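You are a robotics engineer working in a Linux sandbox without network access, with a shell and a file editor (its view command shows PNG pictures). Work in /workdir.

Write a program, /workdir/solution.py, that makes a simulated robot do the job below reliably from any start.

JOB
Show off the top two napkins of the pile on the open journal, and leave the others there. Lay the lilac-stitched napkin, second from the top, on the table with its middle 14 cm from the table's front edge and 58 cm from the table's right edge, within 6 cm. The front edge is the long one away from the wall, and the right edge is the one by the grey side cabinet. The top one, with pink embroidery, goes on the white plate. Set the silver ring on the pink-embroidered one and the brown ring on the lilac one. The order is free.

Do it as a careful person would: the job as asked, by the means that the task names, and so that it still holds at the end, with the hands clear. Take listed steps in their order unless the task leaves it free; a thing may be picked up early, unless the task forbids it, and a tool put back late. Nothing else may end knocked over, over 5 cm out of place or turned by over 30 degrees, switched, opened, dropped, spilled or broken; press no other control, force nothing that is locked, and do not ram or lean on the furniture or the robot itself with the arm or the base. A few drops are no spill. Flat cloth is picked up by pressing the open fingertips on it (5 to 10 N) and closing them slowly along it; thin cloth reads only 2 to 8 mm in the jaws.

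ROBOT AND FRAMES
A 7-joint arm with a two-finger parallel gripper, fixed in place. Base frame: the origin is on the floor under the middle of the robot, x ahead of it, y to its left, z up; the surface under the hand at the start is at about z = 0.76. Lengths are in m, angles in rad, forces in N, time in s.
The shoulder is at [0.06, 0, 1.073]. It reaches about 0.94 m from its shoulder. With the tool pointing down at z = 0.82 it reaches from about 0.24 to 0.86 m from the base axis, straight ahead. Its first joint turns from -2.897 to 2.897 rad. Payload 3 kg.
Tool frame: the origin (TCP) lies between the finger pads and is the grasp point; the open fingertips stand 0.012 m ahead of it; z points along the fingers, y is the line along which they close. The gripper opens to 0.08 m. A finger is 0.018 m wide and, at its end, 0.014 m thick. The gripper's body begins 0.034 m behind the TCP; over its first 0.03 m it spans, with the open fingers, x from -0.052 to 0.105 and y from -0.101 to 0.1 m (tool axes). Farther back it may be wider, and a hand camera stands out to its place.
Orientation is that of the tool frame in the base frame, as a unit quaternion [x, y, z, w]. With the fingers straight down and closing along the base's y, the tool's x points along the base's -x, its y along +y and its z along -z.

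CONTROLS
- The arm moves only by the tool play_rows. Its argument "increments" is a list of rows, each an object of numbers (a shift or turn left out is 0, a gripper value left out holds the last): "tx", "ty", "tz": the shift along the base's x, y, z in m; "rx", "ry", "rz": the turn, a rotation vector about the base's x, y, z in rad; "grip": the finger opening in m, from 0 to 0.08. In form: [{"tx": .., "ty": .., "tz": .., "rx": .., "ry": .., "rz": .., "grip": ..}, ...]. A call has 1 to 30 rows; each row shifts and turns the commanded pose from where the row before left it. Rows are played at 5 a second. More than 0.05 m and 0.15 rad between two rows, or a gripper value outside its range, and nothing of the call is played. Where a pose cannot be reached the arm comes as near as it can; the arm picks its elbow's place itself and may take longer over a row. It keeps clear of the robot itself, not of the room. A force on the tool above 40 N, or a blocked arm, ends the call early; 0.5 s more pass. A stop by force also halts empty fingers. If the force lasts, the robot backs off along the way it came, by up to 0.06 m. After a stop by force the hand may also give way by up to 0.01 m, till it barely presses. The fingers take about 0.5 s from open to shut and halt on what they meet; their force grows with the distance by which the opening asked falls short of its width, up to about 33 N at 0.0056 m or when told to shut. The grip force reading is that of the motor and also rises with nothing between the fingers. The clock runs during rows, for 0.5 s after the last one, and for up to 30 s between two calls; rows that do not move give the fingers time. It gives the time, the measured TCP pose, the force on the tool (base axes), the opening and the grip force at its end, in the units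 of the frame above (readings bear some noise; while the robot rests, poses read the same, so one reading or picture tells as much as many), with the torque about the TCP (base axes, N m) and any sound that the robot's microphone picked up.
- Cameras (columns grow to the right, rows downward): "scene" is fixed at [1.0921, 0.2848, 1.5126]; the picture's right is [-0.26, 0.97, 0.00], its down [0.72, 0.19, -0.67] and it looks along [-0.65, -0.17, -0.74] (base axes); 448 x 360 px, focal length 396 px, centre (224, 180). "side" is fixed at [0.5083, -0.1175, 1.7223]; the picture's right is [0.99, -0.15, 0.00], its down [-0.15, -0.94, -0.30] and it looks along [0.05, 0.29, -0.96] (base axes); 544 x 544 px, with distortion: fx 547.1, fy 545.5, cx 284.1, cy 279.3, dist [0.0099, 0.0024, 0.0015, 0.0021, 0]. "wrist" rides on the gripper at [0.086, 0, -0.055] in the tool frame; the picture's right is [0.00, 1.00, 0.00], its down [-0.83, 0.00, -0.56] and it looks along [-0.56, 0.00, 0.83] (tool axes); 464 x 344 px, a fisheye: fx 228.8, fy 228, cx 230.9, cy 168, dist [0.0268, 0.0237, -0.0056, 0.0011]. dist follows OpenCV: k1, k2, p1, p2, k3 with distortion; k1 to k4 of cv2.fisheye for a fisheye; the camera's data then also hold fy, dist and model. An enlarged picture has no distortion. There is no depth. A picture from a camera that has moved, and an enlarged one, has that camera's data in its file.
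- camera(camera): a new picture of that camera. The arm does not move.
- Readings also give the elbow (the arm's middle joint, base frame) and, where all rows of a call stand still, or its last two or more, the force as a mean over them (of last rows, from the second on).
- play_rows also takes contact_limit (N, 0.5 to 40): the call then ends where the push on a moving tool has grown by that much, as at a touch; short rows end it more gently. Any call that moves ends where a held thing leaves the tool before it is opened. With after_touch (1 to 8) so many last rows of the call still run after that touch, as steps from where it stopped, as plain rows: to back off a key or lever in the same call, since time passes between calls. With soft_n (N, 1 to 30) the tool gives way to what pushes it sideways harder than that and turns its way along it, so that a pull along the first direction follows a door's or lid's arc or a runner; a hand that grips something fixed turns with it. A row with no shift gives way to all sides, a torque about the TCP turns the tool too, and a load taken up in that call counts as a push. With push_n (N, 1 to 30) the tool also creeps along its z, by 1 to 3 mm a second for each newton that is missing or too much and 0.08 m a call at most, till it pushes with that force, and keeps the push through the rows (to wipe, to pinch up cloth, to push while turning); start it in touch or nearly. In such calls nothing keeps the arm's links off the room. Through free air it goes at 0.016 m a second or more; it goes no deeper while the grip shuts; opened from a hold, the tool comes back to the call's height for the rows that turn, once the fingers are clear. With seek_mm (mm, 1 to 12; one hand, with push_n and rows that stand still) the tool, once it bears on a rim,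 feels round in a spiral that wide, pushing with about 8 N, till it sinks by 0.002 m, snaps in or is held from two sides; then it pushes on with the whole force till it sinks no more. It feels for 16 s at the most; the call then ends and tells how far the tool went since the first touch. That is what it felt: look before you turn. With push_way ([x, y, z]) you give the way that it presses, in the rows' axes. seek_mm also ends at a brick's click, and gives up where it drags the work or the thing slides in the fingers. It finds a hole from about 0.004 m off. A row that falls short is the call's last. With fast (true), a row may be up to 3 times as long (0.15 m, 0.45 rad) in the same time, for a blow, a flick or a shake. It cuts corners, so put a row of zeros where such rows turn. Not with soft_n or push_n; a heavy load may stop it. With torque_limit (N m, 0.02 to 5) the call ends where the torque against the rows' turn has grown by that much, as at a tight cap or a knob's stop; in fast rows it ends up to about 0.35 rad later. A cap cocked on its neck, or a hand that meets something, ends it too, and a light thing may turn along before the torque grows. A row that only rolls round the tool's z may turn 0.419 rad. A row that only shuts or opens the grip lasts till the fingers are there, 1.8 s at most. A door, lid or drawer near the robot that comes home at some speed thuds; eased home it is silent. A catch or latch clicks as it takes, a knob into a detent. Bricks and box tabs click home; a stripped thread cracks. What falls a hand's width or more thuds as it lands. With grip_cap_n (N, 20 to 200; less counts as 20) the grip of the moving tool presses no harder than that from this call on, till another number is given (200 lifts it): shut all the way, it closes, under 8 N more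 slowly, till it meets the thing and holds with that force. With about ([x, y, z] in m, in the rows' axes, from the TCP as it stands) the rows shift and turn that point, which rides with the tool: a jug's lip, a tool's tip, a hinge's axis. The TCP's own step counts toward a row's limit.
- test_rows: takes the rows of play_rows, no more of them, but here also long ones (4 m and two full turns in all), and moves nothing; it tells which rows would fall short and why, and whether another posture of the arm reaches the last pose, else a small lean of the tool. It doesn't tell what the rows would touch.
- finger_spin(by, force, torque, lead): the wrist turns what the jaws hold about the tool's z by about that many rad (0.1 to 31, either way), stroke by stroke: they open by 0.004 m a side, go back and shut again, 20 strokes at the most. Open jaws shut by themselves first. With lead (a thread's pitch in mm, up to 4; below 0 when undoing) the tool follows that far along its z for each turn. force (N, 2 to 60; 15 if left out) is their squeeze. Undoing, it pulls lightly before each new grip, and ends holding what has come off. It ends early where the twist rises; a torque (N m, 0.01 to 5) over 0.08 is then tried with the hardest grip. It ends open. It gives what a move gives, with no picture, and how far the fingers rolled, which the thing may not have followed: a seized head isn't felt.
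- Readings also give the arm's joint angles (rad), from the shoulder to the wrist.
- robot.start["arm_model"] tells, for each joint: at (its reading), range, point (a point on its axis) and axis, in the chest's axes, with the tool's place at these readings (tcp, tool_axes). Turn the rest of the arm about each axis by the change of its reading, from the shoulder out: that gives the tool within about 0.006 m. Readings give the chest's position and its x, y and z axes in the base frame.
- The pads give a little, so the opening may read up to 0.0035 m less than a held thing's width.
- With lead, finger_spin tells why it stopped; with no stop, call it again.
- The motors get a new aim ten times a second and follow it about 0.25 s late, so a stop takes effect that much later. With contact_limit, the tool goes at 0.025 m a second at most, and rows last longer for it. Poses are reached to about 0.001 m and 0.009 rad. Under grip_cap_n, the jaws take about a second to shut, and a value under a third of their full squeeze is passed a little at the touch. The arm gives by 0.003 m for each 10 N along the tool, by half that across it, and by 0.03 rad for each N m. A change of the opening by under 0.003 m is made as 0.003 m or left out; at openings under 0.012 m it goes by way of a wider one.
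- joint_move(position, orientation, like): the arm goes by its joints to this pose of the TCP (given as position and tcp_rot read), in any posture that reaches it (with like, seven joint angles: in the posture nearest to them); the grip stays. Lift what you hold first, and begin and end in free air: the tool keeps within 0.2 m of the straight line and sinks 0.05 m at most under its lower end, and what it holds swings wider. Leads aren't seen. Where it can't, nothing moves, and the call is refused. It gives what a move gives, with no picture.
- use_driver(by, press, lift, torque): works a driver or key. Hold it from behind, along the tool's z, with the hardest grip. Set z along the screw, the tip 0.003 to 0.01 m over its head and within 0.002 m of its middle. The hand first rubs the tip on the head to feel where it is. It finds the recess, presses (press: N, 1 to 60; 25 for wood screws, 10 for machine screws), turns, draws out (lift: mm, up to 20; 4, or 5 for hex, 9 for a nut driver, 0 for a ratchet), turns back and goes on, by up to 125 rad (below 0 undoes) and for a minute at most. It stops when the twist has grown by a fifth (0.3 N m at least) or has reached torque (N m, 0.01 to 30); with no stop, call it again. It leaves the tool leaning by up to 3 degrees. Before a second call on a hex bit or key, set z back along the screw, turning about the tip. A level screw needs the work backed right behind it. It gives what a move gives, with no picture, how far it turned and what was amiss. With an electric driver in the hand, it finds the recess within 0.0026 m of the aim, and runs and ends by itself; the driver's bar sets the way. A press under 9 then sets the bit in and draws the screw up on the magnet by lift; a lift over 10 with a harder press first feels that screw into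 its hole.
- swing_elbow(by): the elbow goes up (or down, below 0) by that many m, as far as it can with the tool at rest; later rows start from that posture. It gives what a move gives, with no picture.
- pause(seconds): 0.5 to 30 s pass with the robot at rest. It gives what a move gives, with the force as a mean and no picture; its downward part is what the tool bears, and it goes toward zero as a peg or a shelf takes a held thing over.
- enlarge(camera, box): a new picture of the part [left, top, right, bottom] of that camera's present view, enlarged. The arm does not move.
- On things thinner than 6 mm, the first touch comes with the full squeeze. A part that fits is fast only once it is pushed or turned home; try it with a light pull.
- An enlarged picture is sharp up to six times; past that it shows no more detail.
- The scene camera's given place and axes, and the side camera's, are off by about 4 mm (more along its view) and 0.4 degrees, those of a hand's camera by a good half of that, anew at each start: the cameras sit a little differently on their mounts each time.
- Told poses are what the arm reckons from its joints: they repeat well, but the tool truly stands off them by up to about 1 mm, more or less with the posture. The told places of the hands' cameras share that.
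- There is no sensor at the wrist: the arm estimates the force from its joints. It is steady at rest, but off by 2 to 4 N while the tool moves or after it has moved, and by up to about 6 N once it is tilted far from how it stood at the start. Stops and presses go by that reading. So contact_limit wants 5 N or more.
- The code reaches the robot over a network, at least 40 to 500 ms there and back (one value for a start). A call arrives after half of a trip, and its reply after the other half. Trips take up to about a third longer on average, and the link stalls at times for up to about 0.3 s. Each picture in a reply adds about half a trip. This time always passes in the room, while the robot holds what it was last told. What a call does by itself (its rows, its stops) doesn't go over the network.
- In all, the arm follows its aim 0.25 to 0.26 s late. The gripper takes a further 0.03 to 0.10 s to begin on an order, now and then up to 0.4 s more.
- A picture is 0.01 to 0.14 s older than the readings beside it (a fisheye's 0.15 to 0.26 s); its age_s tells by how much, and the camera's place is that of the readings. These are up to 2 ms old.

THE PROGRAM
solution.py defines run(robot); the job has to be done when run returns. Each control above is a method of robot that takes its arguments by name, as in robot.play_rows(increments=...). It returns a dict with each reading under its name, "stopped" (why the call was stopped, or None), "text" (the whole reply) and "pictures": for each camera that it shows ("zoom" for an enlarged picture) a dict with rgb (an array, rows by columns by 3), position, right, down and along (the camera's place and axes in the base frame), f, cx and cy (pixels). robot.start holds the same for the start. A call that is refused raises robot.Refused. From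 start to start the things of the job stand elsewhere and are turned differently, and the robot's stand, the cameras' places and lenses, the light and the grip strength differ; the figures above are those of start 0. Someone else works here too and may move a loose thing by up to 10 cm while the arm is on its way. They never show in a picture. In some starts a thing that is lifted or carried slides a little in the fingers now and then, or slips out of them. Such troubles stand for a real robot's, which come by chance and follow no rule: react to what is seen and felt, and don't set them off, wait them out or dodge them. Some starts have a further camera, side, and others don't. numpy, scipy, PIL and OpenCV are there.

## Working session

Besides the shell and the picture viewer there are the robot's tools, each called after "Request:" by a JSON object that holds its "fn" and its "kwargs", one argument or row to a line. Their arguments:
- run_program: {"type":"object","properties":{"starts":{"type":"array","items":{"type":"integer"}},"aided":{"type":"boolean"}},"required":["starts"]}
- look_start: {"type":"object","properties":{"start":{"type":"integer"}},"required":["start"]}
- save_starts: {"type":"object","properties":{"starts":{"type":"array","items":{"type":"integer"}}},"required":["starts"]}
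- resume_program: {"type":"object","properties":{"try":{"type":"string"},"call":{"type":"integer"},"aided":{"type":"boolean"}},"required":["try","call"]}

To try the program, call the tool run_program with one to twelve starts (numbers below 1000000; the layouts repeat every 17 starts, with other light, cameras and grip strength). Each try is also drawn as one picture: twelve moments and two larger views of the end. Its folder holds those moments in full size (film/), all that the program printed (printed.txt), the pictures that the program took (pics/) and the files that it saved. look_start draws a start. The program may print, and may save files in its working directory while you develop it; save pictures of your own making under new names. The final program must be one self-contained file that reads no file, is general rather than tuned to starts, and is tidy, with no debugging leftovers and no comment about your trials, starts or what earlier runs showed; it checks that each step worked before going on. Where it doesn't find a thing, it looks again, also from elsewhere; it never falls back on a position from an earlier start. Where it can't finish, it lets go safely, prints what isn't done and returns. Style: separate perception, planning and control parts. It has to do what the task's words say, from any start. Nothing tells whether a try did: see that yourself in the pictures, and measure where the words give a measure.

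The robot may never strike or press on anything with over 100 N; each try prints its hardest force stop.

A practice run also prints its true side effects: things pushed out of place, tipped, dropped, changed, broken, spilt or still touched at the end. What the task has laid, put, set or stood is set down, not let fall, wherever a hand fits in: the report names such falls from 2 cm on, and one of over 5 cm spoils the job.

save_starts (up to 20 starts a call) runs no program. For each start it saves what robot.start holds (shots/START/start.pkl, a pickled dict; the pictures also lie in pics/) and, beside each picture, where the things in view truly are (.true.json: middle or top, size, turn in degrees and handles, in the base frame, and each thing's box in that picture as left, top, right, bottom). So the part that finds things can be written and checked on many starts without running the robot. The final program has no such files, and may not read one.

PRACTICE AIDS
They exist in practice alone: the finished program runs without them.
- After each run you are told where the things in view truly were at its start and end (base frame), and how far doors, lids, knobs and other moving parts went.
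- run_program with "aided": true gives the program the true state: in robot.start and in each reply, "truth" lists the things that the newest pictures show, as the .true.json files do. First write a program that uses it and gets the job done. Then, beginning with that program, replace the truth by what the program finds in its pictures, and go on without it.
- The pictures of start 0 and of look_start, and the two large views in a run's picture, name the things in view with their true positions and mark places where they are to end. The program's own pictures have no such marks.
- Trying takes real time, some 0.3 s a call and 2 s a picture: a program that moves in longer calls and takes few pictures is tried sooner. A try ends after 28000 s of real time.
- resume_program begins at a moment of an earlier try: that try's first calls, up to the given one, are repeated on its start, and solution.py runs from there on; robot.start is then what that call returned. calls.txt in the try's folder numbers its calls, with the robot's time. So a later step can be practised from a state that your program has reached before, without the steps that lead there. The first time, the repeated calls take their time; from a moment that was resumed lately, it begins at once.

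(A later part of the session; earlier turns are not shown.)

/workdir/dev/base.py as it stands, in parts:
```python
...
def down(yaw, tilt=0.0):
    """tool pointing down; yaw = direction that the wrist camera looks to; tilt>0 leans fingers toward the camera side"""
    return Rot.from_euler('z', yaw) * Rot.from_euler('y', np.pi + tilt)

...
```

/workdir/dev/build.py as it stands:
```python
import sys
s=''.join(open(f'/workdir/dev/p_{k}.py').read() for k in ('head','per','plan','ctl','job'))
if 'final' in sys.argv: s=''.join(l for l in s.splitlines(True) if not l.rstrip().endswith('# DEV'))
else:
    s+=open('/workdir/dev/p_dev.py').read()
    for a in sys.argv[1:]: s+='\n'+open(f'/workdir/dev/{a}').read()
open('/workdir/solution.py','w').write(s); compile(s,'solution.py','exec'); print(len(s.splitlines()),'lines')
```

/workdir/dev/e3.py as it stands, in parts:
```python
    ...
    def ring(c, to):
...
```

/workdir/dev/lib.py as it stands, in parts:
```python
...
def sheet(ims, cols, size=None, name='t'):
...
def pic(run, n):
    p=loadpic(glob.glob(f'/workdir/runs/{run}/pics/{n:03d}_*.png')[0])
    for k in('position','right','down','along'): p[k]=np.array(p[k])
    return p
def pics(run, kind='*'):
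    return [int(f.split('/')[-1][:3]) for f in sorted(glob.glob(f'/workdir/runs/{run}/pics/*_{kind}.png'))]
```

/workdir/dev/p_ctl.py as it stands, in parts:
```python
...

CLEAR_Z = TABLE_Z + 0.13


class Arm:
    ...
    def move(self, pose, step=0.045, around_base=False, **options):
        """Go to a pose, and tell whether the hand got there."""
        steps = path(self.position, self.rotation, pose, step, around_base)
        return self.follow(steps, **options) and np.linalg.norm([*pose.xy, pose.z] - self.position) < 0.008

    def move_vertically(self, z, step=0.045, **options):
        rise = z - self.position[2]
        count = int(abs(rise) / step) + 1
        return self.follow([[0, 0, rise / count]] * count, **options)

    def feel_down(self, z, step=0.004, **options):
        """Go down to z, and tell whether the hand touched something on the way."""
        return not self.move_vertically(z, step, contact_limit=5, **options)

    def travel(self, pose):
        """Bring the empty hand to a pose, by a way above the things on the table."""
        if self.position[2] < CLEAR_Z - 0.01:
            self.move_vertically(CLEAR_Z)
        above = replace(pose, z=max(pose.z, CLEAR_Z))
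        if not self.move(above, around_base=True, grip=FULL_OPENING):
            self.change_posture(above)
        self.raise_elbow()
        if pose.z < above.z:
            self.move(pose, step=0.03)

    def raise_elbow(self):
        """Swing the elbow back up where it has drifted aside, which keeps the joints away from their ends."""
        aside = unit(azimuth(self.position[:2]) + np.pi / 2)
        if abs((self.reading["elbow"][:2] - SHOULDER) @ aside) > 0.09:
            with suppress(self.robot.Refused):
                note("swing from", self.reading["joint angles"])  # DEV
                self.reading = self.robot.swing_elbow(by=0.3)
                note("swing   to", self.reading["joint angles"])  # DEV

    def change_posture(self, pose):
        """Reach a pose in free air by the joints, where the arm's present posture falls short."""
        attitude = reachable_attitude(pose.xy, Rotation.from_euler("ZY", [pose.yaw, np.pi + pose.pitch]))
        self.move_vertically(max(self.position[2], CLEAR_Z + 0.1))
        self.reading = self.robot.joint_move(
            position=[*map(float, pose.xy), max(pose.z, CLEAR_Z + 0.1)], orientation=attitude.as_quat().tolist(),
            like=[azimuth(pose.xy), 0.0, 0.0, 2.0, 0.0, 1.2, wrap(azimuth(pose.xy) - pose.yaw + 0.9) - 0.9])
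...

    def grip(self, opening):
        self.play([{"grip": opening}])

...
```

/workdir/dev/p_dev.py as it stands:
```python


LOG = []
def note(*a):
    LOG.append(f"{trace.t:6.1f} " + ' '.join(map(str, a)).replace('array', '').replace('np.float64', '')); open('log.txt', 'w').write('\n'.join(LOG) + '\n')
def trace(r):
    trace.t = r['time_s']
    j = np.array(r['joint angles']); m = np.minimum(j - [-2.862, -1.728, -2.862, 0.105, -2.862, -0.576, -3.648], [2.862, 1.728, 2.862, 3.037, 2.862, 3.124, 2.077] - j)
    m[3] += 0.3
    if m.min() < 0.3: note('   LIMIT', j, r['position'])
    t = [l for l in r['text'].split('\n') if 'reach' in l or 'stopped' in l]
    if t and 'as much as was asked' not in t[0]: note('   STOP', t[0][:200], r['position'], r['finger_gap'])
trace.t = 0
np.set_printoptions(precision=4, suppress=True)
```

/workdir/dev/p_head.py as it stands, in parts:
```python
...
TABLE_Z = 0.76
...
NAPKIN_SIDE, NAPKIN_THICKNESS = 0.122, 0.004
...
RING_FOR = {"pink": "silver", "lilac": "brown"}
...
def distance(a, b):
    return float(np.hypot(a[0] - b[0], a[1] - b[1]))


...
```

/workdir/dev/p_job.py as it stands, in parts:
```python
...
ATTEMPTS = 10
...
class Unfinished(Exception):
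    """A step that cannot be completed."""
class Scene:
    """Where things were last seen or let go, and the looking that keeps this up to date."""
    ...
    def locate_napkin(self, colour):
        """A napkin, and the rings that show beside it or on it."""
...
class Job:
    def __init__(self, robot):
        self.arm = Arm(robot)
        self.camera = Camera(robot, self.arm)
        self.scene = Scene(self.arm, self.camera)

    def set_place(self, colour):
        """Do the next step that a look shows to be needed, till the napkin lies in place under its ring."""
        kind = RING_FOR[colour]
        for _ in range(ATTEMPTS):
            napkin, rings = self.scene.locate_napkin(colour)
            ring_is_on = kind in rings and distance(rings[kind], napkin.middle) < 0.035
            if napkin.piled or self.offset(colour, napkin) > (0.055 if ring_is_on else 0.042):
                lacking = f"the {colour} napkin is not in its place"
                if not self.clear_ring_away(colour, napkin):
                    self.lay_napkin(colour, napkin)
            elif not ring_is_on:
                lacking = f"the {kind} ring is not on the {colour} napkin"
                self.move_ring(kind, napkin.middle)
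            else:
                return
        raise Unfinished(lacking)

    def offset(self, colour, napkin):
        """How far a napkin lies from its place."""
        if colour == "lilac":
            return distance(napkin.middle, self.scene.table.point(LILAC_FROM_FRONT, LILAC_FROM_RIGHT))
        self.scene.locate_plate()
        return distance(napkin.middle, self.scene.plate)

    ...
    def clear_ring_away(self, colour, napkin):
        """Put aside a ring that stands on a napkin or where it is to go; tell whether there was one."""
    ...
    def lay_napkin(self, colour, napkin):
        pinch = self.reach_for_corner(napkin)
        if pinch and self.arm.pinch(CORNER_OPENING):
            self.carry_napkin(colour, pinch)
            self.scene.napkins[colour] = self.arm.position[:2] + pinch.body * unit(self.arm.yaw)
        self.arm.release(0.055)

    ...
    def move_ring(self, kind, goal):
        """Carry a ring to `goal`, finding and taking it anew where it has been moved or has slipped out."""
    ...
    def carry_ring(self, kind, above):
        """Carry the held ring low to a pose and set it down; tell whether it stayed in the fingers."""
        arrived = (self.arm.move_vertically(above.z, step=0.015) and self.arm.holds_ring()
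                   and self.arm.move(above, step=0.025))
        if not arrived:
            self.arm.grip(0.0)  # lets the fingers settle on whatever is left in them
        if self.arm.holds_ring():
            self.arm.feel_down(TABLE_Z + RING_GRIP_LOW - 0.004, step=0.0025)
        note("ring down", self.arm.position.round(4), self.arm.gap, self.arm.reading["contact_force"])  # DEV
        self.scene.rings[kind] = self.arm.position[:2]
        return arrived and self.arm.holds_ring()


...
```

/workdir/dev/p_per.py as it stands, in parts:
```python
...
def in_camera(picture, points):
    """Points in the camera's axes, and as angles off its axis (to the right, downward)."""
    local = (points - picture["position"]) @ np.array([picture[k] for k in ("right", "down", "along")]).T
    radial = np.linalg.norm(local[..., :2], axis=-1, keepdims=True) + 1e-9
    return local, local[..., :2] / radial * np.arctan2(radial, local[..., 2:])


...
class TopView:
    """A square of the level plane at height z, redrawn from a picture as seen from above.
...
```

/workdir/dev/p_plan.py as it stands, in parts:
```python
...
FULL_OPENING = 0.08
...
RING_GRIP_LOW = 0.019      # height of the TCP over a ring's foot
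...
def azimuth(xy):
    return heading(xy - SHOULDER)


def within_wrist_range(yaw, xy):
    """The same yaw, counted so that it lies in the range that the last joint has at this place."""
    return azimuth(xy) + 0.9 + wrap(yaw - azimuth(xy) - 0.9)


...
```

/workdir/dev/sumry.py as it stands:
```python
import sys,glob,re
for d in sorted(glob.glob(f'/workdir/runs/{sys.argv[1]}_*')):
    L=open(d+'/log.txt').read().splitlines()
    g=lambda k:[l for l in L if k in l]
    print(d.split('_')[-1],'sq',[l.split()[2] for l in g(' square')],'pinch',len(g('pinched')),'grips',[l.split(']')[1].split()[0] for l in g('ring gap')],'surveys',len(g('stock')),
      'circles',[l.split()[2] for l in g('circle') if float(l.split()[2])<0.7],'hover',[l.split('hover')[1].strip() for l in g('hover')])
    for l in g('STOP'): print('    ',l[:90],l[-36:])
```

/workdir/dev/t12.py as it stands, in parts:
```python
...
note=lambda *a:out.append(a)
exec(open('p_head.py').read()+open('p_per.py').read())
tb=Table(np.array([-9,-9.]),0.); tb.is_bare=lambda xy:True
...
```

```bash
cd /workdir; for s in 3 8; do echo == $s; awk '$1>50' runs/016_start$s/log.txt | grep "napkin\|ring gap\|ring down\|pinched\|STOP\|LIMIT" | sed 's/Napkin(middle=//; s/, corners.*//; s/the force on.*/force/; s/ \[[-0-9., ]*\]$//' | cut -c1-80 | head -52; done; grep -h swing runs/016_start0/log.txt | head -8
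```

```text
== 3
  53.2 napkin pink [0.706 0.097] ([0.7072, 0.0976])
  86.8 pinched [0.6393 0.0994 0.7953] 0.0042 3.5
 108.3 napkin pink [0.398 0.057] ([0.4028, 0.0568])
 132.9 pinched [ 0.3979 -0.0013  0.7776] 0.0034 27.8
 152.1 napkin pink [ 0.404 -0.015] ([ 0.4143, -0.0325])
 166.0 ring gap [0.3812 0.2189 0.78  ] 0.0451 27.9
 173.2 ring down [0.4393 0.0055 0.7894] 0.0451
 184.1 napkin pink [ 0.414 -0.033] ([ 0.4143, -0.0139])
 191.4 napkin lilac [0.707 0.098] ([0.7344, 0.12  ])
 217.4 pinched [0.6679 0.1243 0.7951] 0.0045 3.4
 237.9 napkin lilac [0.373 0.446] ([0.3653, 0.4432])
 248.9    STOP stopped in row 5: force
 250.7    STOP stopped in row 6: force
 252.4    STOP stopped in row 5: force
 254.1    STOP stopped in row 5: force
 261.4    STOP stopped in row 8: force
 263.5    STOP stopped in row 6: force
 271.2 pinched [0.3326 0.3914 0.772 ] 0.0048 3.4
 289.0 napkin lilac [0.402 0.383] ([0.3936, 0.3743])
 300.5 ring gap [0.5097 0.2476 0.7787] 0.0442 28.1
 307.8 ring down [0.4182 0.4132 0.7816] 0.0442
 313.7 napkin lilac [0.394 0.374] ([0.3814, 0.3768])
 324.2 ring gap [0.4156 0.4115 0.788 ] 0.044 28.4
 329.9 ring down [0.382  0.3772 0.7876] 0.044
 335.8 napkin lilac [0.381 0.377] ([0.3512, 0.3478])
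 348.4 ring gap [0.3813 0.3781 0.7884] 0.0442 27.7
 355.3 ring down [0.3383 0.5372 0.7875] 0.0442
 365.2 napkin lilac [0.351 0.348] ([0.3139, 0.5014])
 389.6 ring gap [0.3363 0.5375 0.7884] 0.0445 28.2
 396.1 ring down [0.4579 0.5972 0.7871] 0.0445
 405.7 napkin lilac [0.314 0.501] ([0.4116, 0.5675])
 420.5 ring gap [0.4596 0.5985 0.7882] 0.0454 28.5
 429.0 ring down [0.4596 0.2168 0.7891] 0.0454
 436.6 napkin lilac [0.412 0.568] None
 441.3 napkin lilac [0.734 0.12 ] None
 445.1 napkin lilac [ 0.44  -0.004] None
 449.1 napkin lilac [0.836 0.076] None
 452.6 napkin lilac [0.66  0.296] None
 457.8 napkin lilac [0.412 0.568] None
 462.6 napkin lilac [0.734 0.12 ] None
 467.1 napkin lilac [ 0.44  -0.004] None
 472.5 napkin lilac [0.836 0.076] None
 476.0 napkin lilac [0.66  0.296] None
 498.1 napkin lilac [0.412 0.568] None
 504.5 napkin lilac [0.734 0.12 ] None
 508.5 napkin lilac [0.38  0.004] None
 514.4 napkin lilac [0.66  0.296] None
 517.6 napkin lilac [0.456 0.28 ] ([0.434 , 0.2784])
 543.5 ring gap [0.4638 0.2156 0.7887] 0.0454 28.4
 551.8 ring down [0.457  0.5372 0.788 ] 0.0454
 558.7 napkin lilac [0.434 0.278] None
 562.6 napkin lilac [0.734 0.12 ] None
== 8
  63.7 pinched [0.5936 0.3827 0.7953] 0.005 4.1
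  83.9 napkin pink [0.502 0.104] ([0.5214, 0.0895])
 108.5 pinched [0.4865 0.1473 0.7749] 0.0043 19.8
 128.6 napkin pink [0.556 0.05 ] ([0.5391, 0.0586])
 145.3 ring gap [0.3727 0.3114 0.7794] 0.0452 19.6
 153.1 ring down [0.5302 0.1022 0.7904] 0.0452
 159.9 napkin pink [0.539 0.059] ([0.5421, 0.0604])
 175.9 ring gap [0.5306 0.1033 0.7924] 0.0446 20.6
 178.7    STOP stopped in row 5: the held thing left the tool; the commanded pos
 179.8 ring down [0.5357 0.0829 0.8211] 0.0
 196.8 ring gap [0.5263 0.0984 0.7933] 0.0455 19.9
 204.1 ring down [0.5427 0.0598 0.7935] 0.0452
 210.2 napkin pink [0.542 0.06 ] ([0.5813, 0.0556])
 228.8 ring gap [0.5436 0.0592 0.7928] 0.0452 20.0
 235.9 ring down [0.5815 0.0555 0.7911] 0.0452
 242.1 napkin pink [0.581 0.056] ([0.6111, 0.0131])
 264.5 ring gap [0.5794 0.0566 0.7934] 0.0459 19.8
 272.0 ring down [0.5021 0.2254 0.7859] 0.0452
 279.0 napkin pink [0.611 0.013] ([0.5834, 0.0369])
 298.2 ring gap [0.5019 0.2322 0.7794] 0.0462 19.7
 305.7 ring down [0.5846 0.037  0.7861] 0.0452
 312.1 napkin pink [0.583 0.037] ([0.5733, 0.0775])
 330.7 ring gap [0.5733 0.0374 0.7937] 0.0469 19.9
 337.4 ring down [0.5738 0.0778 0.7939] 0.0462
 348.8 napkin pink [0.573 0.077] ([0.5347, 0.095 ])
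 371.5 ring gap [0.572  0.0784 0.793 ] 0.0469 20.2
 379.3 ring down [0.4733 0.253  0.785 ] 0.0462
 387.5 napkin pink [0.535 0.095] None
 393.3 napkin pink [0.644 0.434] None
 396.2 napkin pink [0.64  0.552] None
 401.1 napkin pink [0.496 0.512] None
 406.2 napkin pink [ 0.52  -0.004] None
 411.2 napkin pink [0.535 0.095] ([0.5297, 0.0434])
 434.0 ring gap [0.481  0.2625 0.7803] 0.0465 20.0
 441.3 ring down [0.5308 0.0433 0.7885] 0.0459
 449.8 napkin lilac [0.644 0.434] ([0.648 , 0.4664])
 469.0 ring gap [0.251  0.4936 0.7787] 0.0446 20.1
 470.8    STOP stopped in row 1: the held thing left the tool; the commanded pos
 471.8 ring down [0.2522 0.4916 0.8009] 0.0
 485.4 ring gap [0.2499 0.4928 0.7784] 0.0446 19.7
 491.5 ring down [0.3303 0.3936 0.7786] 0.0442
 499.1 napkin lilac [0.648 0.466] ([0.6472, 0.4656])
 529.7 pinched [0.5953 0.4206 0.7952] 0.005 3.5
 550.2 napkin lilac [0.167 0.438] ([0.1653, 0.4286])
 565.2 ring gap [0.3296 0.3928 0.7786] 0.0442 20.1
 570.8 ring down [0.3871 0.3379 0.7787] 0.0442
 577.8 napkin lilac [0.165 0.429] ([0.1651, 0.4285])
 589.3    STOP stopped in row 6: force
 593.0    STOP stopped in row 11: force
 593.8    STOP stopped in row 1: force
 595.5    STOP stopped in row 5: force
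 599.3 pinched [0.1486 0.3716 0.7723] 0.004 20.3
  11.7 swing from [0.276, -0.492, -0.653, 2.142, -0.236, 1.6, 0.251]
  11.7 swing   to [0.15, -0.454, -0.557, 2.143, -0.192, 1.588, 0.201]
 169.6 swing from [1.869, 0.356, -1.951, 2.538, 0.422, 0.894, -0.314]
 169.6 swing   to [2.429, 0.169, -2.517, 2.552, 0.127, 0.836, -0.093]
 181.1 swing from [2.859, -1.136, -1.658, 1.812, -1.108, 1.475, 0.641]
 181.1 swing   to [2.859, -1.136, -1.66, 1.808, -1.105, 1.477, 0.637]
 186.0 swing from [2.642, -1.272, -1.922, 1.187, -1.147, 1.37, 0.641]
 186.0 swing   to [2.843, -0.988, -2.426, 1.232, -0.639, 1.141, 0.494]
```

```bash
cd /workdir/dev; cat > t13.py <<'E'
from lib import *
note=lambda *a:0
exec(open('p_head.py').read()+open('p_per.py').read())
run=sys.argv[1]; c=np.array(eval(sys.argv[2])); first=int(sys.argv[3]) if len(sys.argv)>3 else 0
ims=[];ns=[]
for n in pics(run,'zoom'):
    p=pic(run,n); q=p['position']+p['along']*(0.77-p['position'][2])/p['along'][2]
    if n>=first and p['position'][2]>0.97 and distance(q,c)<0.13:
        im=np.ascontiguousarray(np.uint8(np.exp(TopView(p,c,0.17,0.0014,0.775).colour)-3.5)); cv2.putText(im,str(n),(3,14),0,.5,(255,255,0)); ims.append(im)
sheet(ims[:20],5)
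E
python3 t13.py 016_start3 "(.42,.35)" 200
```

```text
(no output)
```

View /workdir/pics/t.png

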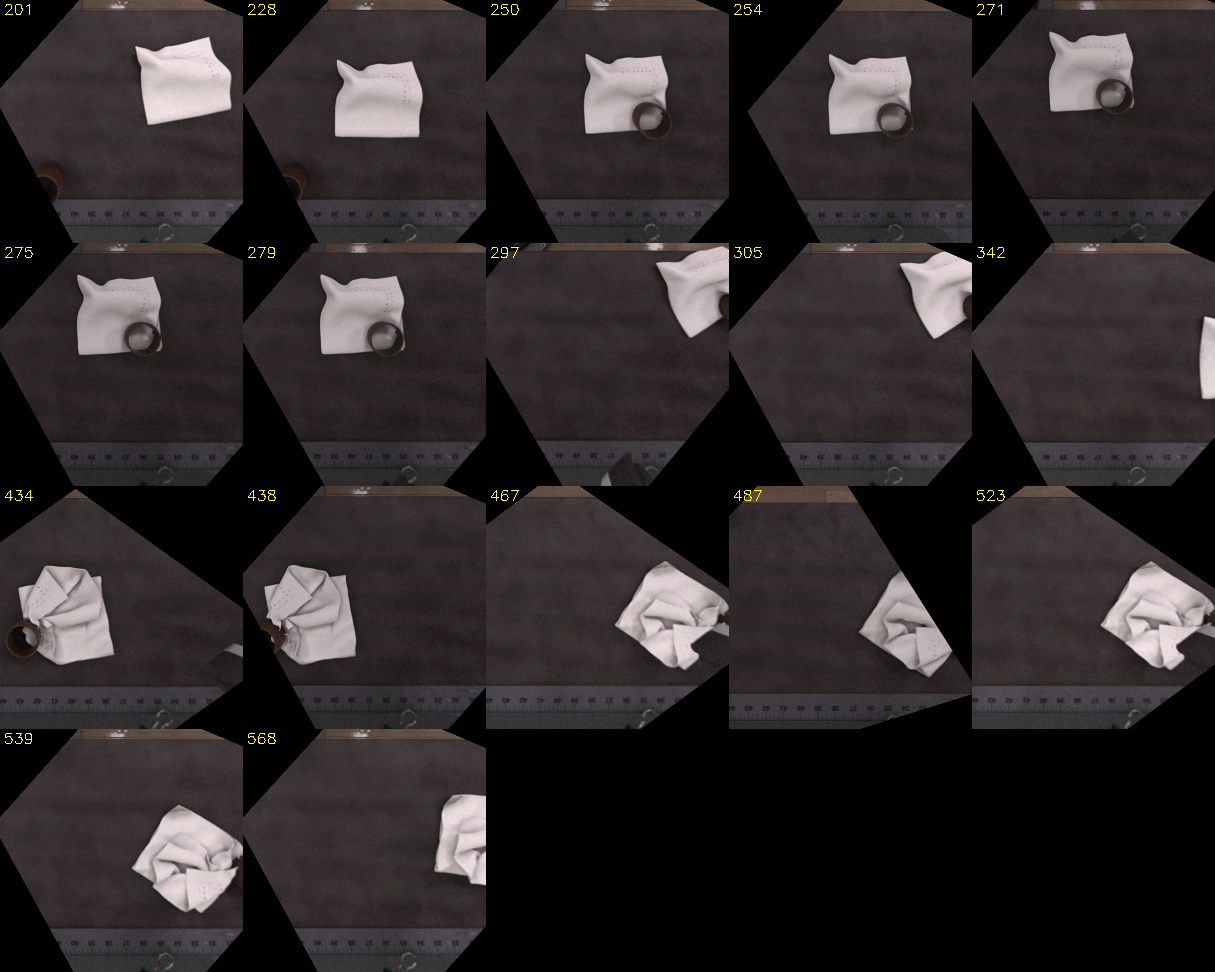

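```bash
cd /workdir/dev; python3 - <<'E'
def sub(f,a,b):
    s=open(f).read(); assert s.count(a)==1,(f,a,s.count(a)); open(f,'w').write(s.replace(a,b))
def between(f,a,b,new):
    s=open(f).read(); i=s.index(a); j=s.index(b,i); open(f,'w').write(s[:i]+new+s[j:])
between('p_ctl.py','    def travel(self','    def grip(self','''    def travel(self, pose):
        """Bring the empty hand to a pose, by a way above the things on the table."""
        if self.position[2] < CLEAR_Z - 0.01:
            self.move_vertically(CLEAR_Z)
        above = replace(pose, z=max(pose.z, CLEAR_Z))
        if not self.move(above, around_base=True, grip=FULL_OPENING):
            self.move_vertically(max(self.position[2], SWING_Z + 0.05))
            self.straighten()
            self.move(above, around_base=True)
        if pose.z < above.z:
            self.move(pose, step=0.03)
        elif pose.z >= SWING_Z:
            self.straighten()

    def straighten(self):
        """Bring the elbow back on top where it has drifted aside, which keeps the joints from their ends."""
        joints, xy = self.reading["joint angles"], self.position[:2]
        if abs(joints[2]) > 0.4:
            like = [azimuth(xy), 0.0, 0.0, joints[3], 0.0, joints[5], azimuth(xy) - within_wrist_range(self.yaw, xy)]
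            with suppress(self.robot.Refused):
                note("straighten", np.round(joints, 2))  # DEV
                self.reading = self.robot.joint_move(
                    position=self.reading["position"], orientation=self.reading["tcp_rot"], like=like)
                note("        to", np.round(self.reading["joint angles"], 2), self.reading["time_s"], self.reading["stopped"])  # DEV

''')
sub('p_ctl.py','''CLEAR_Z = TABLE_Z + 0.13
''','''CLEAR_Z = TABLE_Z + 0.13  # from here up the hand passes over everything on the table
SWING_Z = TABLE_Z + 0.18  # from here up there is room to change the arm's posture
''')
between('p_job.py','    def set_place','    def offset','''    def set_place(self, colour):
        """Do the next step that a look shows to be needed, till the napkin lies in place under its ring.

        Cloth can cling to a ring that has been set on it, so such a ring is not lifted again.
        """
        kind = RING_FOR[colour]
        for _ in range(ATTEMPTS):
            napkin, rings = self.scene.locate_napkin(colour)
            offset = np.inf if napkin.piled else self.offset(colour, napkin)
            from_middle = distance(rings[kind], napkin.middle) if kind in rings else np.inf
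            if kind in self.rings_set and from_middle < NAPKIN_SIDE / 2 + 0.005:
                if offset > 0.06:
                    raise Unfinished(f"the {colour} napkin lies {offset * 100:.0f} cm from its place")
                return
            if offset > 0.042:
                if not self.clear_ring_away(colour, napkin):
                    self.lay_napkin(colour, napkin)
            else:
                self.move_ring(kind, napkin.middle)
                self.rings_set.add(kind)
        raise Unfinished(f"the {colour} napkin does not lie in its place under the {kind} ring")

''')
sub('p_job.py','''        self.scene = Scene(self.arm, self.camera)
''','''        self.scene = Scene(self.arm, self.camera)
        self.rings_set = set()
''')
sub('p_job.py','''self.arm.feel_down(TABLE_Z + RING_GRIP_LOW - 0.004, step=0.0025)''','''self.arm.feel_down(TABLE_Z + RING_GRIP_LOW - 0.004, step=0.0012)''')
sub('p_dev.py',"    m[3] += 0.3\n","    m[3] += 0.3; trace.j3 = max(trace.j3, abs(j[2]))\n    if abs(j[2]) > 1.0: note('   J3', j.round(2), r['position'])\n")
sub('p_dev.py',"trace.t = 0","trace.t = trace.j3 = 0")
E
cd ..; python3 dev/build.py
sed -i "s/for l in g('STOP'): print('    ',l\[:90\],l\[-36:\])/print('     straighten',len(g('straighten')),'refused',len(g('straighten'))-len(g('   to [')),'j3>1',len(g('J3')),'limit',len(g('LIMIT')),'stops',[l.split('STOP')[1].replace('stopped in row','').split(':')[1][:22] for l in g('STOP')])/" dev/sumry.py
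```

```text
1063 lines
```

Request:
{"fn": "run_program", "kwargs": {
  "starts": [214,215,216,217,218,219,220]
}}

```text
start 214: the program ran to its end; ended at 252 s after 170 calls; force stops 0; side effects: none; picture: runs/017_start214/film.png
truly, at the start (base frame, m): pink stitched napkin middle [0.707, 0.151, 0.791], its own corners [[0.62, 0.151, 0.783], [0.623, 0.147, 0.785], [0.626, 0.149, 0.786], [0.624, 0.152, 0.786]], 27% lying open; white plate middle [0.386, -0.04, 0.768], turned -61.0 degrees; lilac stitched napkin middle [0.734, 0.173, 0.79], its own corners [[0.742, 0.259, 0.789], [0.737, 0.257, 0.79], [0.74, 0.254, 0.791], [0.742, 0.255, 0.791]], 27% lying open; table front strip top [0.395, 0.63, 0.76], turned -90.0 degrees; napkin ring middle [0.4, 0.165, 0.774], turned -84.0 degrees; napkin ring middle [0.386, 0.32, 0.774], turned 1.0 degrees; right clip lever middle [0.614, 0.07, 0.788], turned to -1.3 degrees (shut -29.0, open 20.0); binder clip middle [0.602, 0.061, 0.78], turned -52.0 degrees
truly, at the end (base frame, m): pink stitched napkin middle [0.399, -0.051, 0.77], its own corners [[0.38, -0.124, 0.774], [0.383, -0.123, 0.776], [0.385, -0.121, 0.777], [0.384, -0.12, 0.781]], 22% lying open; white plate middle [0.386, -0.04, 0.768], turned -61.0 degrees; lilac stitched napkin middle [0.374, 0.436, 0.766], its own corners [[0.397, 0.446, 0.76], [0.393, 0.447, 0.76], [0.341, 0.437, 0.763], [0.327, 0.449, 0.76]], 23% lying open; table front strip top [0.395, 0.63, 0.76], turned -90.0 degrees; napkin ring middle [0.4, -0.032, 0.782], turned -113.0 degrees; napkin ring middle [0.389, 0.427, 0.777], turned 8.0 degrees; yellow stitched napkin middle [0.765, 0.134, 0.788], its own corners [[0.733, 0.053, 0.783],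 [0.738, 0.054, 0.785], [0.736, 0.058, 0.786], [0.734, 0.058, 0.786]], 27% lying open; green stitched napkin middle [0.779, 0.211, 0.786], its own corners [[0.805, 0.294, 0.783], [0.8, 0.293, 0.785], [0.802, 0.289, 0.786], [0.805, 0.289, 0.786]], 27% lying open; art journal middle [0.77, 0.168, 0.775], turned -90.0 degrees; blue stitched napkin middle [0.817, 0.145, 0.785], its own corners [[0.9, 0.119, 0.783], [0.899, 0.125, 0.785], [0.895, 0.122, 0.786], [0.895, 0.12, 0.786]], 27% lying open; stained plastic board middle [0.777, 0.129, 0.767], turned -90.0 degrees; right clip lever middle [0.614, 0.073, 0.788], turned to -1.3 degrees (shut -29.0, open 20.0); glass work board middle [0.816, 0.251, 0.764], turned -90.0 degrees; binder clip middle [0.602, 0.063, 0.78], turned -52.0 degrees; napkin box lid middle [0.752, 0.395, 0.808], turned to -0.0 degrees (shut 0.0, open 150.0); journal cover middle [0.772, 0.376, 0.776], turned to -0.0 degrees (shut 180.0, open 0.0)
truly, parts that move: right clip lever turns from -29 (shut) to 20 (open) degrees: -1.3 at the start, -1.3 to -0.7 on the way, -1.3 at the end; napkin box lid turns from 0 (shut) to 150 (open) degrees: -0 at the start, -0 to -0 on the way, -0 at the end; journal cover turns from 180 (shut) to 0 (open) degrees: -0 at the start, -0 to -0 on the way, -0 at the end; left clip lever turns from -29 (shut) to 20 (open) degrees: -1.4 at the start, -1.4 to -1.4 on the way, -1.4 at the end
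Done: both napkins lie in their places under their rings.

start 215: the program ran to its end; ended at 228 s after 145 calls; force stops 0; side effects: none; picture: runs/017_start215/film.png
truly, at the start (base frame, m): pink stitched napkin middle [0.707, 0.151, 0.791], its own corners [[0.62, 0.151, 0.783], [0.623, 0.147, 0.785], [0.626, 0.149, 0.786], [0.624, 0.152, 0.786]], 27% lying open; white plate middle [0.351, 0.013, 0.768], turned 105.0 degrees; lilac stitched napkin middle [0.734, 0.173, 0.79], its own corners [[0.742, 0.259, 0.789], [0.737, 0.257, 0.79], [0.74, 0.254, 0.791], [0.742, 0.255, 0.791]], 27% lying open; table front strip top [0.395, 0.63, 0.76], turned -90.0 degrees; napkin ring middle [0.492, 0.278, 0.774], turned 54.0 degrees; napkin ring middle [0.296, 0.349, 0.774], turned -27.0 degrees; right clip lever middle [0.614, 0.07, 0.788], turned to -1.3 degrees (shut -29.0, open 20.0); binder clip middle [0.602, 0.061, 0.78], turned -52.0 degrees
truly, at the end (base frame, m): pink stitched napkin middle [0.358, 0.003, 0.77], its own corners [[0.41, -0.062, 0.781], [0.41, -0.056, 0.781], [0.405, -0.055, 0.786], [0.403, -0.056, 0.791]], 25% lying open; white plate middle [0.351, 0.013, 0.768], turned 105.0 degrees; lilac stitched napkin middle [0.389, 0.437, 0.765], its own corners [[0.416, 0.459, 0.76], [0.369, 0.45, 0.76], [0.373, 0.457, 0.761], [0.328, 0.486, 0.761]], 23% lying open; table front strip top [0.395, 0.63, 0.76], turned -90.0 degrees; napkin ring middle [0.358, 0.018, 0.783], turned 24.0 degrees; napkin ring middle [0.398, 0.436, 0.777], turned -30.0 degrees; yellow stitched napkin middle [0.765, 0.133, 0.788], its own corners [[0.731, 0.054, 0.783], [0.737, 0.054, 0.785], [0.735, 0.058, 0.786], [0.732, 0.058, 0.786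]], 27% lying open; green stitched napkin middle [0.779, 0.21, 0.786], its own corners [[0.804, 0.293, 0.783], [0.799, 0.292, 0.785], [0.801, 0.288, 0.786], [0.804, 0.288, 0.786]], 27% lying open; art journal middle [0.77, 0.167, 0.775], turned -90.0 degrees; blue stitched napkin middle [0.817, 0.144, 0.785], its own corners [[0.9, 0.119, 0.783], [0.899, 0.124, 0.785], [0.895, 0.122, 0.786], [0.895, 0.119, 0.786]], 27% lying open; stained plastic board middle [0.777, 0.129, 0.767], turned -90.0 degrees; glass work board middle [0.816, 0.251, 0.764], turned -90.0 degrees; right clip lever middle [0.614, 0.071, 0.788], turned to -1.3 degrees (shut -29.0, open 20.0); binder clip middle [0.602, 0.062, 0.78], turned -52.0 degrees; napkin box lid middle [0.751, 0.394, 0.808], turned to -0.0 degrees (shut 0.0, open 150.0); journal cover middle [0.771, 0.376, 0.776], turned to -0.0 degrees (shut 180.0, open 0.0)
truly, parts that move: right clip lever turns from -29 (shut) to 20 (open) degrees: -1.3 at the start, -1.3 to -0.7 on the way, -1.3 at the end; napkin box lid turns from 0 (shut) to 150 (open) degrees: -0 at the start, -0 to -0 on the way, -0 at the end; journal cover turns from 180 (shut) to 0 (open) degrees: -0 at the start, -0 to -0 on the way, -0 at the end; left clip lever turns from -29 (shut) to 20 (open) degrees: -1.4 at the start, -1.4 to -1.4 on the way, -1.4 at the end
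Done: both napkins lie in their places under their rings.

start 216: the program ran to its end; ended at 211 s after 147 calls; force stops 0; side effects: none; picture: runs/017_start216/film.png
truly, at the start (base frame, m): pink stitched napkin middle [0.757, 0.151, 0.791], its own corners [[0.67, 0.151, 0.783], [0.673, 0.146, 0.785], [0.676, 0.149, 0.786], [0.674, 0.152, 0.786]], 27% lying open; white plate middle [0.432, -0.039, 0.768], turned 152.0 degrees; lilac stitched napkin middle [0.784, 0.173, 0.79], its own corners [[0.792, 0.259, 0.789], [0.787, 0.257, 0.79], [0.79, 0.254, 0.791], [0.792, 0.255, 0.791]], 27% lying open; table front strip top [0.445, 0.63, 0.76], turned -90.0 degrees; napkin ring middle [0.554, 0.285, 0.774], turned 50.0 degrees; napkin ring middle [0.478, 0.249, 0.774], turned 8.0 degrees; right clip lever middle [0.664, 0.07, 0.788], turned to -1.3 degrees (shut -29.0, open 20.0); binder clip middle [0.652, 0.061, 0.78], turned -52.0 degrees
truly, at the end (base frame, m): pink stitched napkin middle [0.439, -0.043, 0.77], its own corners [[0.375, -0.097, 0.774], [0.38, -0.099, 0.774], [0.38, -0.095, 0.782], [0.378, -0.091, 0.786]], 25% lying open; white plate middle [0.432, -0.039, 0.768], turned 152.0 degrees; lilac stitched napkin middle [0.44, 0.426, 0.765], its own corners [[0.469, 0.454, 0.76], [0.42, 0.429, 0.76], [0.416, 0.439, 0.76], [0.4, 0.443, 0.761]], 24% lying open; table front strip top [0.445, 0.63, 0.76], turned -90.0 degrees; napkin ring middle [0.44, -0.038, 0.783], turned 15.0 degrees; napkin ring middle [0.447, 0.426, 0.778], turned 25.0 degrees; yellow stitched napkin middle [0.817, 0.131, 0.788], its own corners [[0.785, 0.05, 0.783], [0.79, 0.051, 0.785], [0.788, 0.055, 0.786], [0.786, 0.055, 0.786]],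 27% lying open; green stitched napkin middle [0.829, 0.208, 0.786], its own corners [[0.854, 0.292, 0.783], [0.849, 0.29, 0.785], [0.851, 0.287, 0.786], [0.854, 0.287, 0.786]], 27% lying open; art journal middle [0.821, 0.164, 0.775], turned -89.0 degrees; blue stitched napkin middle [0.868, 0.142, 0.785], its own corners [[0.952, 0.118, 0.783], [0.95, 0.123, 0.785], [0.946, 0.121, 0.786], [0.947, 0.118, 0.786]], 27% lying open; stained plastic board middle [0.827, 0.129, 0.767], turned -90.0 degrees; right clip lever middle [0.667, 0.067, 0.788], turned to -1.3 degrees (shut -29.0, open 20.0); glass work board middle [0.866, 0.251, 0.764], turned -90.0 degrees; binder clip middle [0.655, 0.058, 0.78], turned -52.0 degrees; napkin box lid middle [0.8, 0.393, 0.808], turned to -0.0 degrees (shut 0.0, open 150.0); journal cover middle [0.82, 0.373, 0.776], turned to -0.0 degrees (shut 180.0, open 0.0)
truly, parts that move: right clip lever turns from -29 (shut) to 20 (open) degrees: -1.3 at the start, -1.3 to -0.7 on the way, -1.3 at the end; napkin box lid turns from 0 (shut) to 150 (open) degrees: -0 at the start, -0 to -0 on the way, -0 at the end; journal cover turns from 180 (shut) to 0 (open) degrees: -0 at the start, -0 to -0 on the way, -0 at the end; left clip lever turns from -29 (shut) to 20 (open) degrees: -1.4 at the start, -1.4 to -1.4 on the way, -1.4 at the end
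Done: both napkins lie in their places under their rings.

start 217: the program ran to its end; ended at 306 s after 197 calls; force stops 1, the hardest at 40 N; side effects: none; picture: runs/017_start217/film.png
truly, at the start (base frame, m): pink stitched napkin middle [0.463, 0.607, 0.791], its own corners [[0.403, 0.545, 0.783], [0.407, 0.544, 0.785], [0.407, 0.548, 0.786], [0.404, 0.549, 0.786]], 27% lying open; white plate middle [0.266, 0.274, 0.768], turned 136.0 degrees; lilac stitched napkin middle [0.467, 0.642, 0.79], its own corners [[0.411, 0.708, 0.789], [0.41, 0.703, 0.79], [0.414, 0.703, 0.791], [0.415, 0.705, 0.791]], 27% lying open; table front strip top [-0.096, 0.725, 0.76], turned -45.0 degrees; napkin ring middle [0.205, 0.488, 0.774], turned -177.0 degrees; napkin ring middle [0.076, 0.515, 0.774], turned -142.0 degrees; right clip lever middle [0.455, 0.484, 0.788], turned to -1.3 degrees (shut -29.0, open 20.0); binder clip middle [0.453, 0.469, 0.78], turned -7.0 degrees
truly, at the end (base frame, m): pink stitched napkin middle [0.274, 0.281, 0.77], its own corners [[0.33, 0.219, 0.776], [0.329, 0.222, 0.775], [0.326, 0.223, 0.785], [0.324, 0.22, 0.785]], 26% lying open; white plate middle [0.266, 0.274, 0.768], turned 136.0 degrees; lilac stitched napkin middle [0.019, 0.579, 0.765], its own corners [[0.025, 0.608, 0.76], [0.022, 0.592, 0.76], [0.009, 0.584, 0.76], [-0.002, 0.572, 0.76]], 22% lying open; table front strip top [-0.096, 0.725, 0.76], turned -45.0 degrees; napkin ring middle [0.271, 0.282, 0.782], turned 162.0 degrees; napkin ring middle [0.039, 0.584, 0.776], turned -125.0 degrees; yellow stitched napkin middle [0.517, 0.635, 0.788], its own corners [[0.552, 0.556, 0.783], [0.555, 0.56, 0.785], [0.551, 0.561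, 0.786], [0.549, 0.559, 0.786]], 27% lying open; green stitched napkin middle [0.472, 0.7, 0.786], its own corners [[0.431, 0.776, 0.783], [0.429, 0.772, 0.785], [0.433, 0.771, 0.786], [0.435, 0.773, 0.786]], 27% lying open; art journal middle [0.497, 0.662, 0.775], turned -45.0 degrees; blue stitched napkin middle [0.546, 0.68, 0.785], its own corners [[0.622, 0.721, 0.783], [0.618, 0.724, 0.785], [0.617, 0.719, 0.786], [0.619, 0.718, 0.786]], 27% lying open; stained plastic board middle [0.528, 0.641, 0.767], turned -45.0 degrees; right clip lever middle [0.454, 0.485, 0.788], turned to -1.3 degrees (shut -29.0, open 20.0); binder clip middle [0.452, 0.47, 0.78], turned -7.0 degrees; glass work board middle [0.47, 0.755, 0.764], turned -45.0 degrees; napkin box lid middle [0.322, 0.81, 0.808], turned to -0.0 degrees (shut 0.0, open 150.0); journal cover middle [0.35, 0.811, 0.776], turned to -0.0 degrees (shut 180.0, open 0.0)
truly, parts that move: right clip lever turns from -29 (shut) to 20 (open) degrees: -1.3 at the start, -1.3 to -0.7 on the way, -1.3 at the end; napkin box lid turns from 0 (shut) to 150 (open) degrees: -0 at the start, -0 to -0 on the way, -0 at the end; journal cover turns from 180 (shut) to 0 (open) degrees: -0 at the start, -0 to -0 on the way, -0 at the end; left clip lever turns from -29 (shut) to 20 (open) degrees: -1.4 at the start, -1.4 to -1.4 on the way, -1.4 at the end
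Done: both napkins lie in their places under their rings.

start 218: the program ran to its end; ended at 223 s after 145 calls; force stops 0; side effects: none; picture: runs/017_start218/film.png
truly, at the start (base frame, m): pink stitched napkin middle [0.707, 0.201, 0.791], its own corners [[0.62, 0.201, 0.783], [0.623, 0.197, 0.785], [0.626, 0.199, 0.786], [0.624, 0.202, 0.786]], 27% lying open; white plate middle [0.358, 0.081, 0.768], turned 22.0 degrees; lilac stitched napkin middle [0.734, 0.223, 0.79], its own corners [[0.741, 0.309, 0.789], [0.737, 0.307, 0.79], [0.74, 0.304, 0.791], [0.742, 0.305, 0.791]], 27% lying open; table front strip top [0.395, 0.68, 0.76], turned -90.0 degrees; napkin ring middle [0.361, 0.683, 0.774], turned 44.0 degrees; napkin ring middle [0.314, 0.302, 0.774], turned -107.0 degrees; right clip lever middle [0.614, 0.12, 0.788], turned to -1.3 degrees (shut -29.0, open 20.0); binder clip middle [0.602, 0.111, 0.78], turned -52.0 degrees; yellow stitched napkin middle [0.765, 0.182, 0.788], its own corners [[0.733, 0.102, 0.783], [0.738, 0.103, 0.785], [0.736, 0.106, 0.786], [0.734, 0.106, 0.786]], 27% lying open; stained plastic board middle [0.777, 0.179, 0.767], turned -90.0 degrees; art journal middle [0.769, 0.216, 0.775], turned -90.0 degrees
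truly, at the end (base frame, m): pink stitched napkin middle [0.362, 0.094, 0.77], its own corners [[0.406, 0.022, 0.773], [0.403, 0.025, 0.774], [0.403, 0.029, 0.784], [0.4, 0.027, 0.787]], 25% lying open; white plate middle [0.358, 0.081, 0.768], turned 22.0 degrees; lilac stitched napkin middle [0.385, 0.48, 0.764], its own corners [[0.382, 0.482, 0.76], [0.35, 0.484, 0.76], [0.339, 0.496, 0.76], [0.322, 0.524, 0.768]], 25% lying open; table front strip top [0.395, 0.68, 0.76], turned -90.0 degrees; napkin ring middle [0.367, 0.094, 0.783], turned -5.0 degrees; napkin ring middle [0.395, 0.477, 0.776], turned -104.0 degrees; yellow stitched napkin middle [0.765, 0.191, 0.788], its own corners [[0.732, 0.111, 0.783], [0.737, 0.111, 0.785], [0.735, 0.115, 0.786], [0.732, 0.115, 0.786]], 27% lying open; green stitched napkin middle [0.781, 0.267, 0.786], its own corners [[0.807, 0.35, 0.783], [0.802, 0.349, 0.785], [0.804, 0.345, 0.786], [0.807, 0.345, 0.786]], 27% lying open; art journal middle [0.771, 0.225, 0.775], turned -91.0 degrees; blue stitched napkin middle [0.817, 0.201, 0.785], its own corners [[0.9, 0.174, 0.783], [0.899, 0.18, 0.785], [0.895, 0.177, 0.786], [0.895, 0.175, 0.786]], 27% lying open; stained plastic board middle [0.777, 0.18, 0.767], turned -90.0 degrees; glass work board middle [0.816, 0.301, 0.764], turned -90.0 degrees; right clip lever middle [0.613, 0.132, 0.788], turned to -1.3 degrees (shut -29.0, open 20.0); binder clip middle [0.601, 0.123, 0.78], turned -53.0 degrees; napkin box lid middle [0.754, 0.451, 0.808], turned to -0.0 degrees (shut 0.0, open 150.0); clear napkin box middle [0.758, 0.452, 0.795], turned -77.0 degrees
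truly, parts that move: right clip lever turns from -29 (shut) to 20 (open) degrees: -1.3 at the start, -1.3 to -0.7 on the way, -1.3 at the end; napkin box lid turns from 0 (shut) to 150 (open) degrees: -0 at the start, -0 to -0 on the way, -0 at the end; journal cover turns from 180 (shut) to 0 (open) degrees: -0 at the start, -0 to -0 on the way, -0 at the end; left clip lever turns from -29 (shut) to 20 (open) degrees: -1.4 at the start, -1.4 to -1.4 on the way, -1.4 at the end
Done: both napkins lie in their places under their rings.

start 219: the program ran to its end; ended at 205 s after 159 calls; force stops 0; side effects: none; picture: runs/017_start219/film.png
truly, at the start (base frame, m): pink stitched napkin middle [0.707, 0.201, 0.791], its own corners [[0.62, 0.201, 0.783], [0.623, 0.197, 0.785], [0.626, 0.199, 0.786], [0.624, 0.202, 0.786]], 27% lying open; white plate middle [0.431, 0.014, 0.768], turned -83.0 degrees; lilac stitched napkin middle [0.734, 0.223, 0.79], its own corners [[0.742, 0.309, 0.789], [0.737, 0.307, 0.79], [0.74, 0.304, 0.791], [0.742, 0.305, 0.791]], 27% lying open; table front strip top [0.395, 0.68, 0.76], turned -90.0 degrees; napkin ring middle [0.3, 0.378, 0.774], turned -148.0 degrees; napkin ring middle [0.392, 0.202, 0.774], turned -78.0 degrees; right clip lever middle [0.614, 0.12, 0.788], turned to -1.3 degrees (shut -29.0, open 20.0); binder clip middle [0.602, 0.111, 0.78], turned -52.0 degrees; yellow stitched napkin middle [0.765, 0.182, 0.788], its own corners [[0.733, 0.102, 0.783], [0.738, 0.102, 0.785], [0.736, 0.106, 0.786], [0.734, 0.106, 0.786]], 27% lying open; art journal middle [0.769, 0.216, 0.775], turned -90.0 degrees; left clip lever middle [0.612, 0.498, 0.788], turned to -1.4 degrees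 (shut -29.0, open 20.0); green stitched napkin middle [0.779, 0.26, 0.786], its own corners [[0.804, 0.343, 0.783], [0.798, 0.342, 0.785], [0.801, 0.338, 0.786], [0.804, 0.338, 0.786]], 27% lying open; binder clip middle [0.599, 0.506, 0.78], turned -123.0 degrees; stained plastic board middle [0.777, 0.179, 0.767], turned -90.0 degrees; napkin box lid middle [0.75, 0.443, 0.808], turned to -0.0 degrees (shut 0.0, open 150.0); blue stitched napkin middle [0.816, 0.193, 0.785], its own corners [[0.9, 0.168, 0.783], [0.898, 0.174, 0.785], [0.894, 0.171, 0.786], [0.895, 0.169, 0.786]], 27% lying open
truly, at the end (base frame, m): pink stitched napkin middle [0.436, 0.013, 0.77], its own corners [[0.394, -0.06, 0.775], [0.398, -0.058, 0.775], [0.397, -0.054, 0.782], [0.394, -0.054, 0.784]], 26% lying open; white plate middle [0.431, 0.014, 0.768], turned -83.0 degrees; lilac stitched napkin middle [0.378, 0.48, 0.764], its own corners [[0.379, 0.481, 0.76], [0.348, 0.482, 0.76], [0.315, 0.525, 0.761], [0.322, 0.53, 0.762]], 25% lying open; table front strip top [0.395, 0.68, 0.76], turned -90.0 degrees; napkin ring middle [0.435, 0.021, 0.783], turned 158.0 degrees; napkin ring middle [0.394, 0.473, 0.776], turned -53.0 degrees; yellow stitched napkin middle [0.765, 0.183, 0.788], its own corners [[0.733, 0.103, 0.783], [0.738, 0.104, 0.785], [0.736, 0.108, 0.786], [0.734, 0.107, 0.786]], 27% lying open; green stitched napkin middle [0.779, 0.261, 0.786], its own corners [[0.804, 0.344, 0.783], [0.799, 0.342, 0.785], [0.801, 0.339, 0.786], [0.804, 0.339, 0.786]], 27% lying open; art journal middle [0.77, 0.217, 0.775], turned -90.0 degrees; blue stitched napkin middle [0.817, 0.194, 0.785], its own corners [[0.9, 0.169, 0.783], [0.899, 0.175, 0.785], [0.895, 0.172, 0.786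], [0.895, 0.17, 0.786]], 27% lying open; stained plastic board middle [0.777, 0.179, 0.767], turned -90.0 degrees; right clip lever middle [0.614, 0.122, 0.788], turned to -1.3 degrees (shut -29.0, open 20.0); glass work board middle [0.816, 0.301, 0.764], turned -90.0 degrees; binder clip middle [0.602, 0.112, 0.78], turned -52.0 degrees; napkin box lid middle [0.751, 0.445, 0.808], turned to -0.0 degrees (shut 0.0, open 150.0); journal cover middle [0.771, 0.426, 0.776], turned to -0.0 degrees (shut 180.0, open 0.0)
truly, parts that move: right clip lever turns from -29 (shut) to 20 (open) degrees: -1.3 at the start, -1.3 to -0.7 on the way, -1.3 at the end; left clip lever turns from -29 (shut) to 20 (open) degrees: -1.4 at the start, -1.4 to -1.4 on the way, -1.4 at the end; napkin box lid turns from 0 (shut) to 150 (open) degrees: -0 at the start, -0 to -0 on the way, -0 at the end; journal cover turns from 180 (shut) to 0 (open) degrees: -0 at the start, -0 to -0 on the way, -0 at the end
Done: both napkins lie in their places under their rings.

start 220: the program ran to its end; ended at 232 s after 169 calls; force stops 0; side effects: none; picture: runs/017_start220/film.png
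truly, at the start (base frame, m): pink stitched napkin middle [0.757, 0.151, 0.791], its own corners [[0.67, 0.151, 0.783], [0.673, 0.146, 0.785], [0.676, 0.149, 0.786], [0.674, 0.152, 0.786]], 27% lying open; white plate middle [0.465, -0.028, 0.768], turned 116.0 degrees; lilac stitched napkin middle [0.784, 0.173, 0.79], its own corners [[0.792, 0.259, 0.789], [0.787, 0.257, 0.79], [0.79, 0.254, 0.791], [0.792, 0.255, 0.791]], 27% lying open; table front strip top [0.445, 0.63, 0.76], turned -90.0 degrees; napkin ring middle [0.517, 0.236, 0.774], turned -14.0 degrees; napkin ring middle [0.53, 0.39, 0.774], turned -139.0 degrees; left clip lever middle [0.662, 0.448, 0.788], turned to -1.4 degrees (shut -29.0, open 20.0); binder clip middle [0.649, 0.456, 0.78], turned -123.0 degrees; right clip lever middle [0.664, 0.07, 0.788], turned to -1.3 degrees (shut -29.0, open 20.0); binder clip middle [0.652, 0.061, 0.78], turned -52.0 degrees
truly, at the end (base frame, m): pink stitched napkin middle [0.467, -0.033, 0.77], its own corners [[0.384, -0.049, 0.775], [0.388, -0.05, 0.777], [0.39, -0.047, 0.783], [0.391, -0.044, 0.787]], 26% lying open; white plate middle [0.465, -0.028, 0.768], turned 116.0 degrees; lilac stitched napkin middle [0.44, 0.423, 0.765], its own corners [[0.41, 0.427, 0.76], [0.396, 0.442, 0.761], [0.389, 0.458, 0.76], [0.383, 0.484, 0.771]], 25% lying open; table front strip top [0.445, 0.63, 0.76], turned -90.0 degrees; napkin ring middle [0.471, -0.033, 0.783], turned -48.0 degrees; napkin ring middle [0.445, 0.423, 0.779], turned -132.0 degrees; yellow stitched napkin middle [0.816, 0.132, 0.788], its own corners [[0.784, 0.052, 0.783], [0.789, 0.053, 0.785], [0.787, 0.057, 0.786], [0.784, 0.056, 0.786]], 27% lying open; green stitched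 napkin middle [0.829, 0.21, 0.786], its own corners [[0.854, 0.293, 0.783], [0.849, 0.292, 0.785], [0.851, 0.288, 0.786], [0.854, 0.288, 0.786]], 27% lying open; art journal middle [0.82, 0.166, 0.775], turned -90.0 degrees; blue stitched napkin middle [0.867, 0.144, 0.785], its own corners [[0.951, 0.119, 0.783], [0.949, 0.125, 0.785], [0.945, 0.122, 0.786], [0.946, 0.119, 0.786]], 27% lying open; stained plastic board middle [0.827, 0.129, 0.767], turned -90.0 degrees; right clip lever middle [0.665, 0.071, 0.788], turned to -1.3 degrees (shut -29.0, open 20.0); glass work board middle [0.866, 0.251, 0.764], turned -90.0 degrees; binder clip middle [0.653, 0.061, 0.78], turned -52.0 degrees; napkin box lid middle [0.801, 0.394, 0.808], turned to -0.0 degrees (shut 0.0, open 150.0); journal cover middle [0.821, 0.375, 0.776], turned to -0.0 degrees (shut 180.0, open 0.0)
truly, parts that move: left clip lever turns from -29 (shut) to 20 (open) degrees: -1.4 at the start, -1.4 to -1.4 on the way, -1.4 at the end; right clip lever turns from -29 (shut) to 20 (open) degrees: -1.3 at the start, -1.3 to -0.7 on the way, -1.3 at the end; napkin box lid turns from 0 (shut) to 150 (open) degrees: -0 at the start, -0 to -0 on the way, -0 at the end; journal cover turns from 180 (shut) to 0 (open) degrees: -0 at the start, -0 to -0 on the way, -0 at the end
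Done: both napkins lie in their places under their rings.
```

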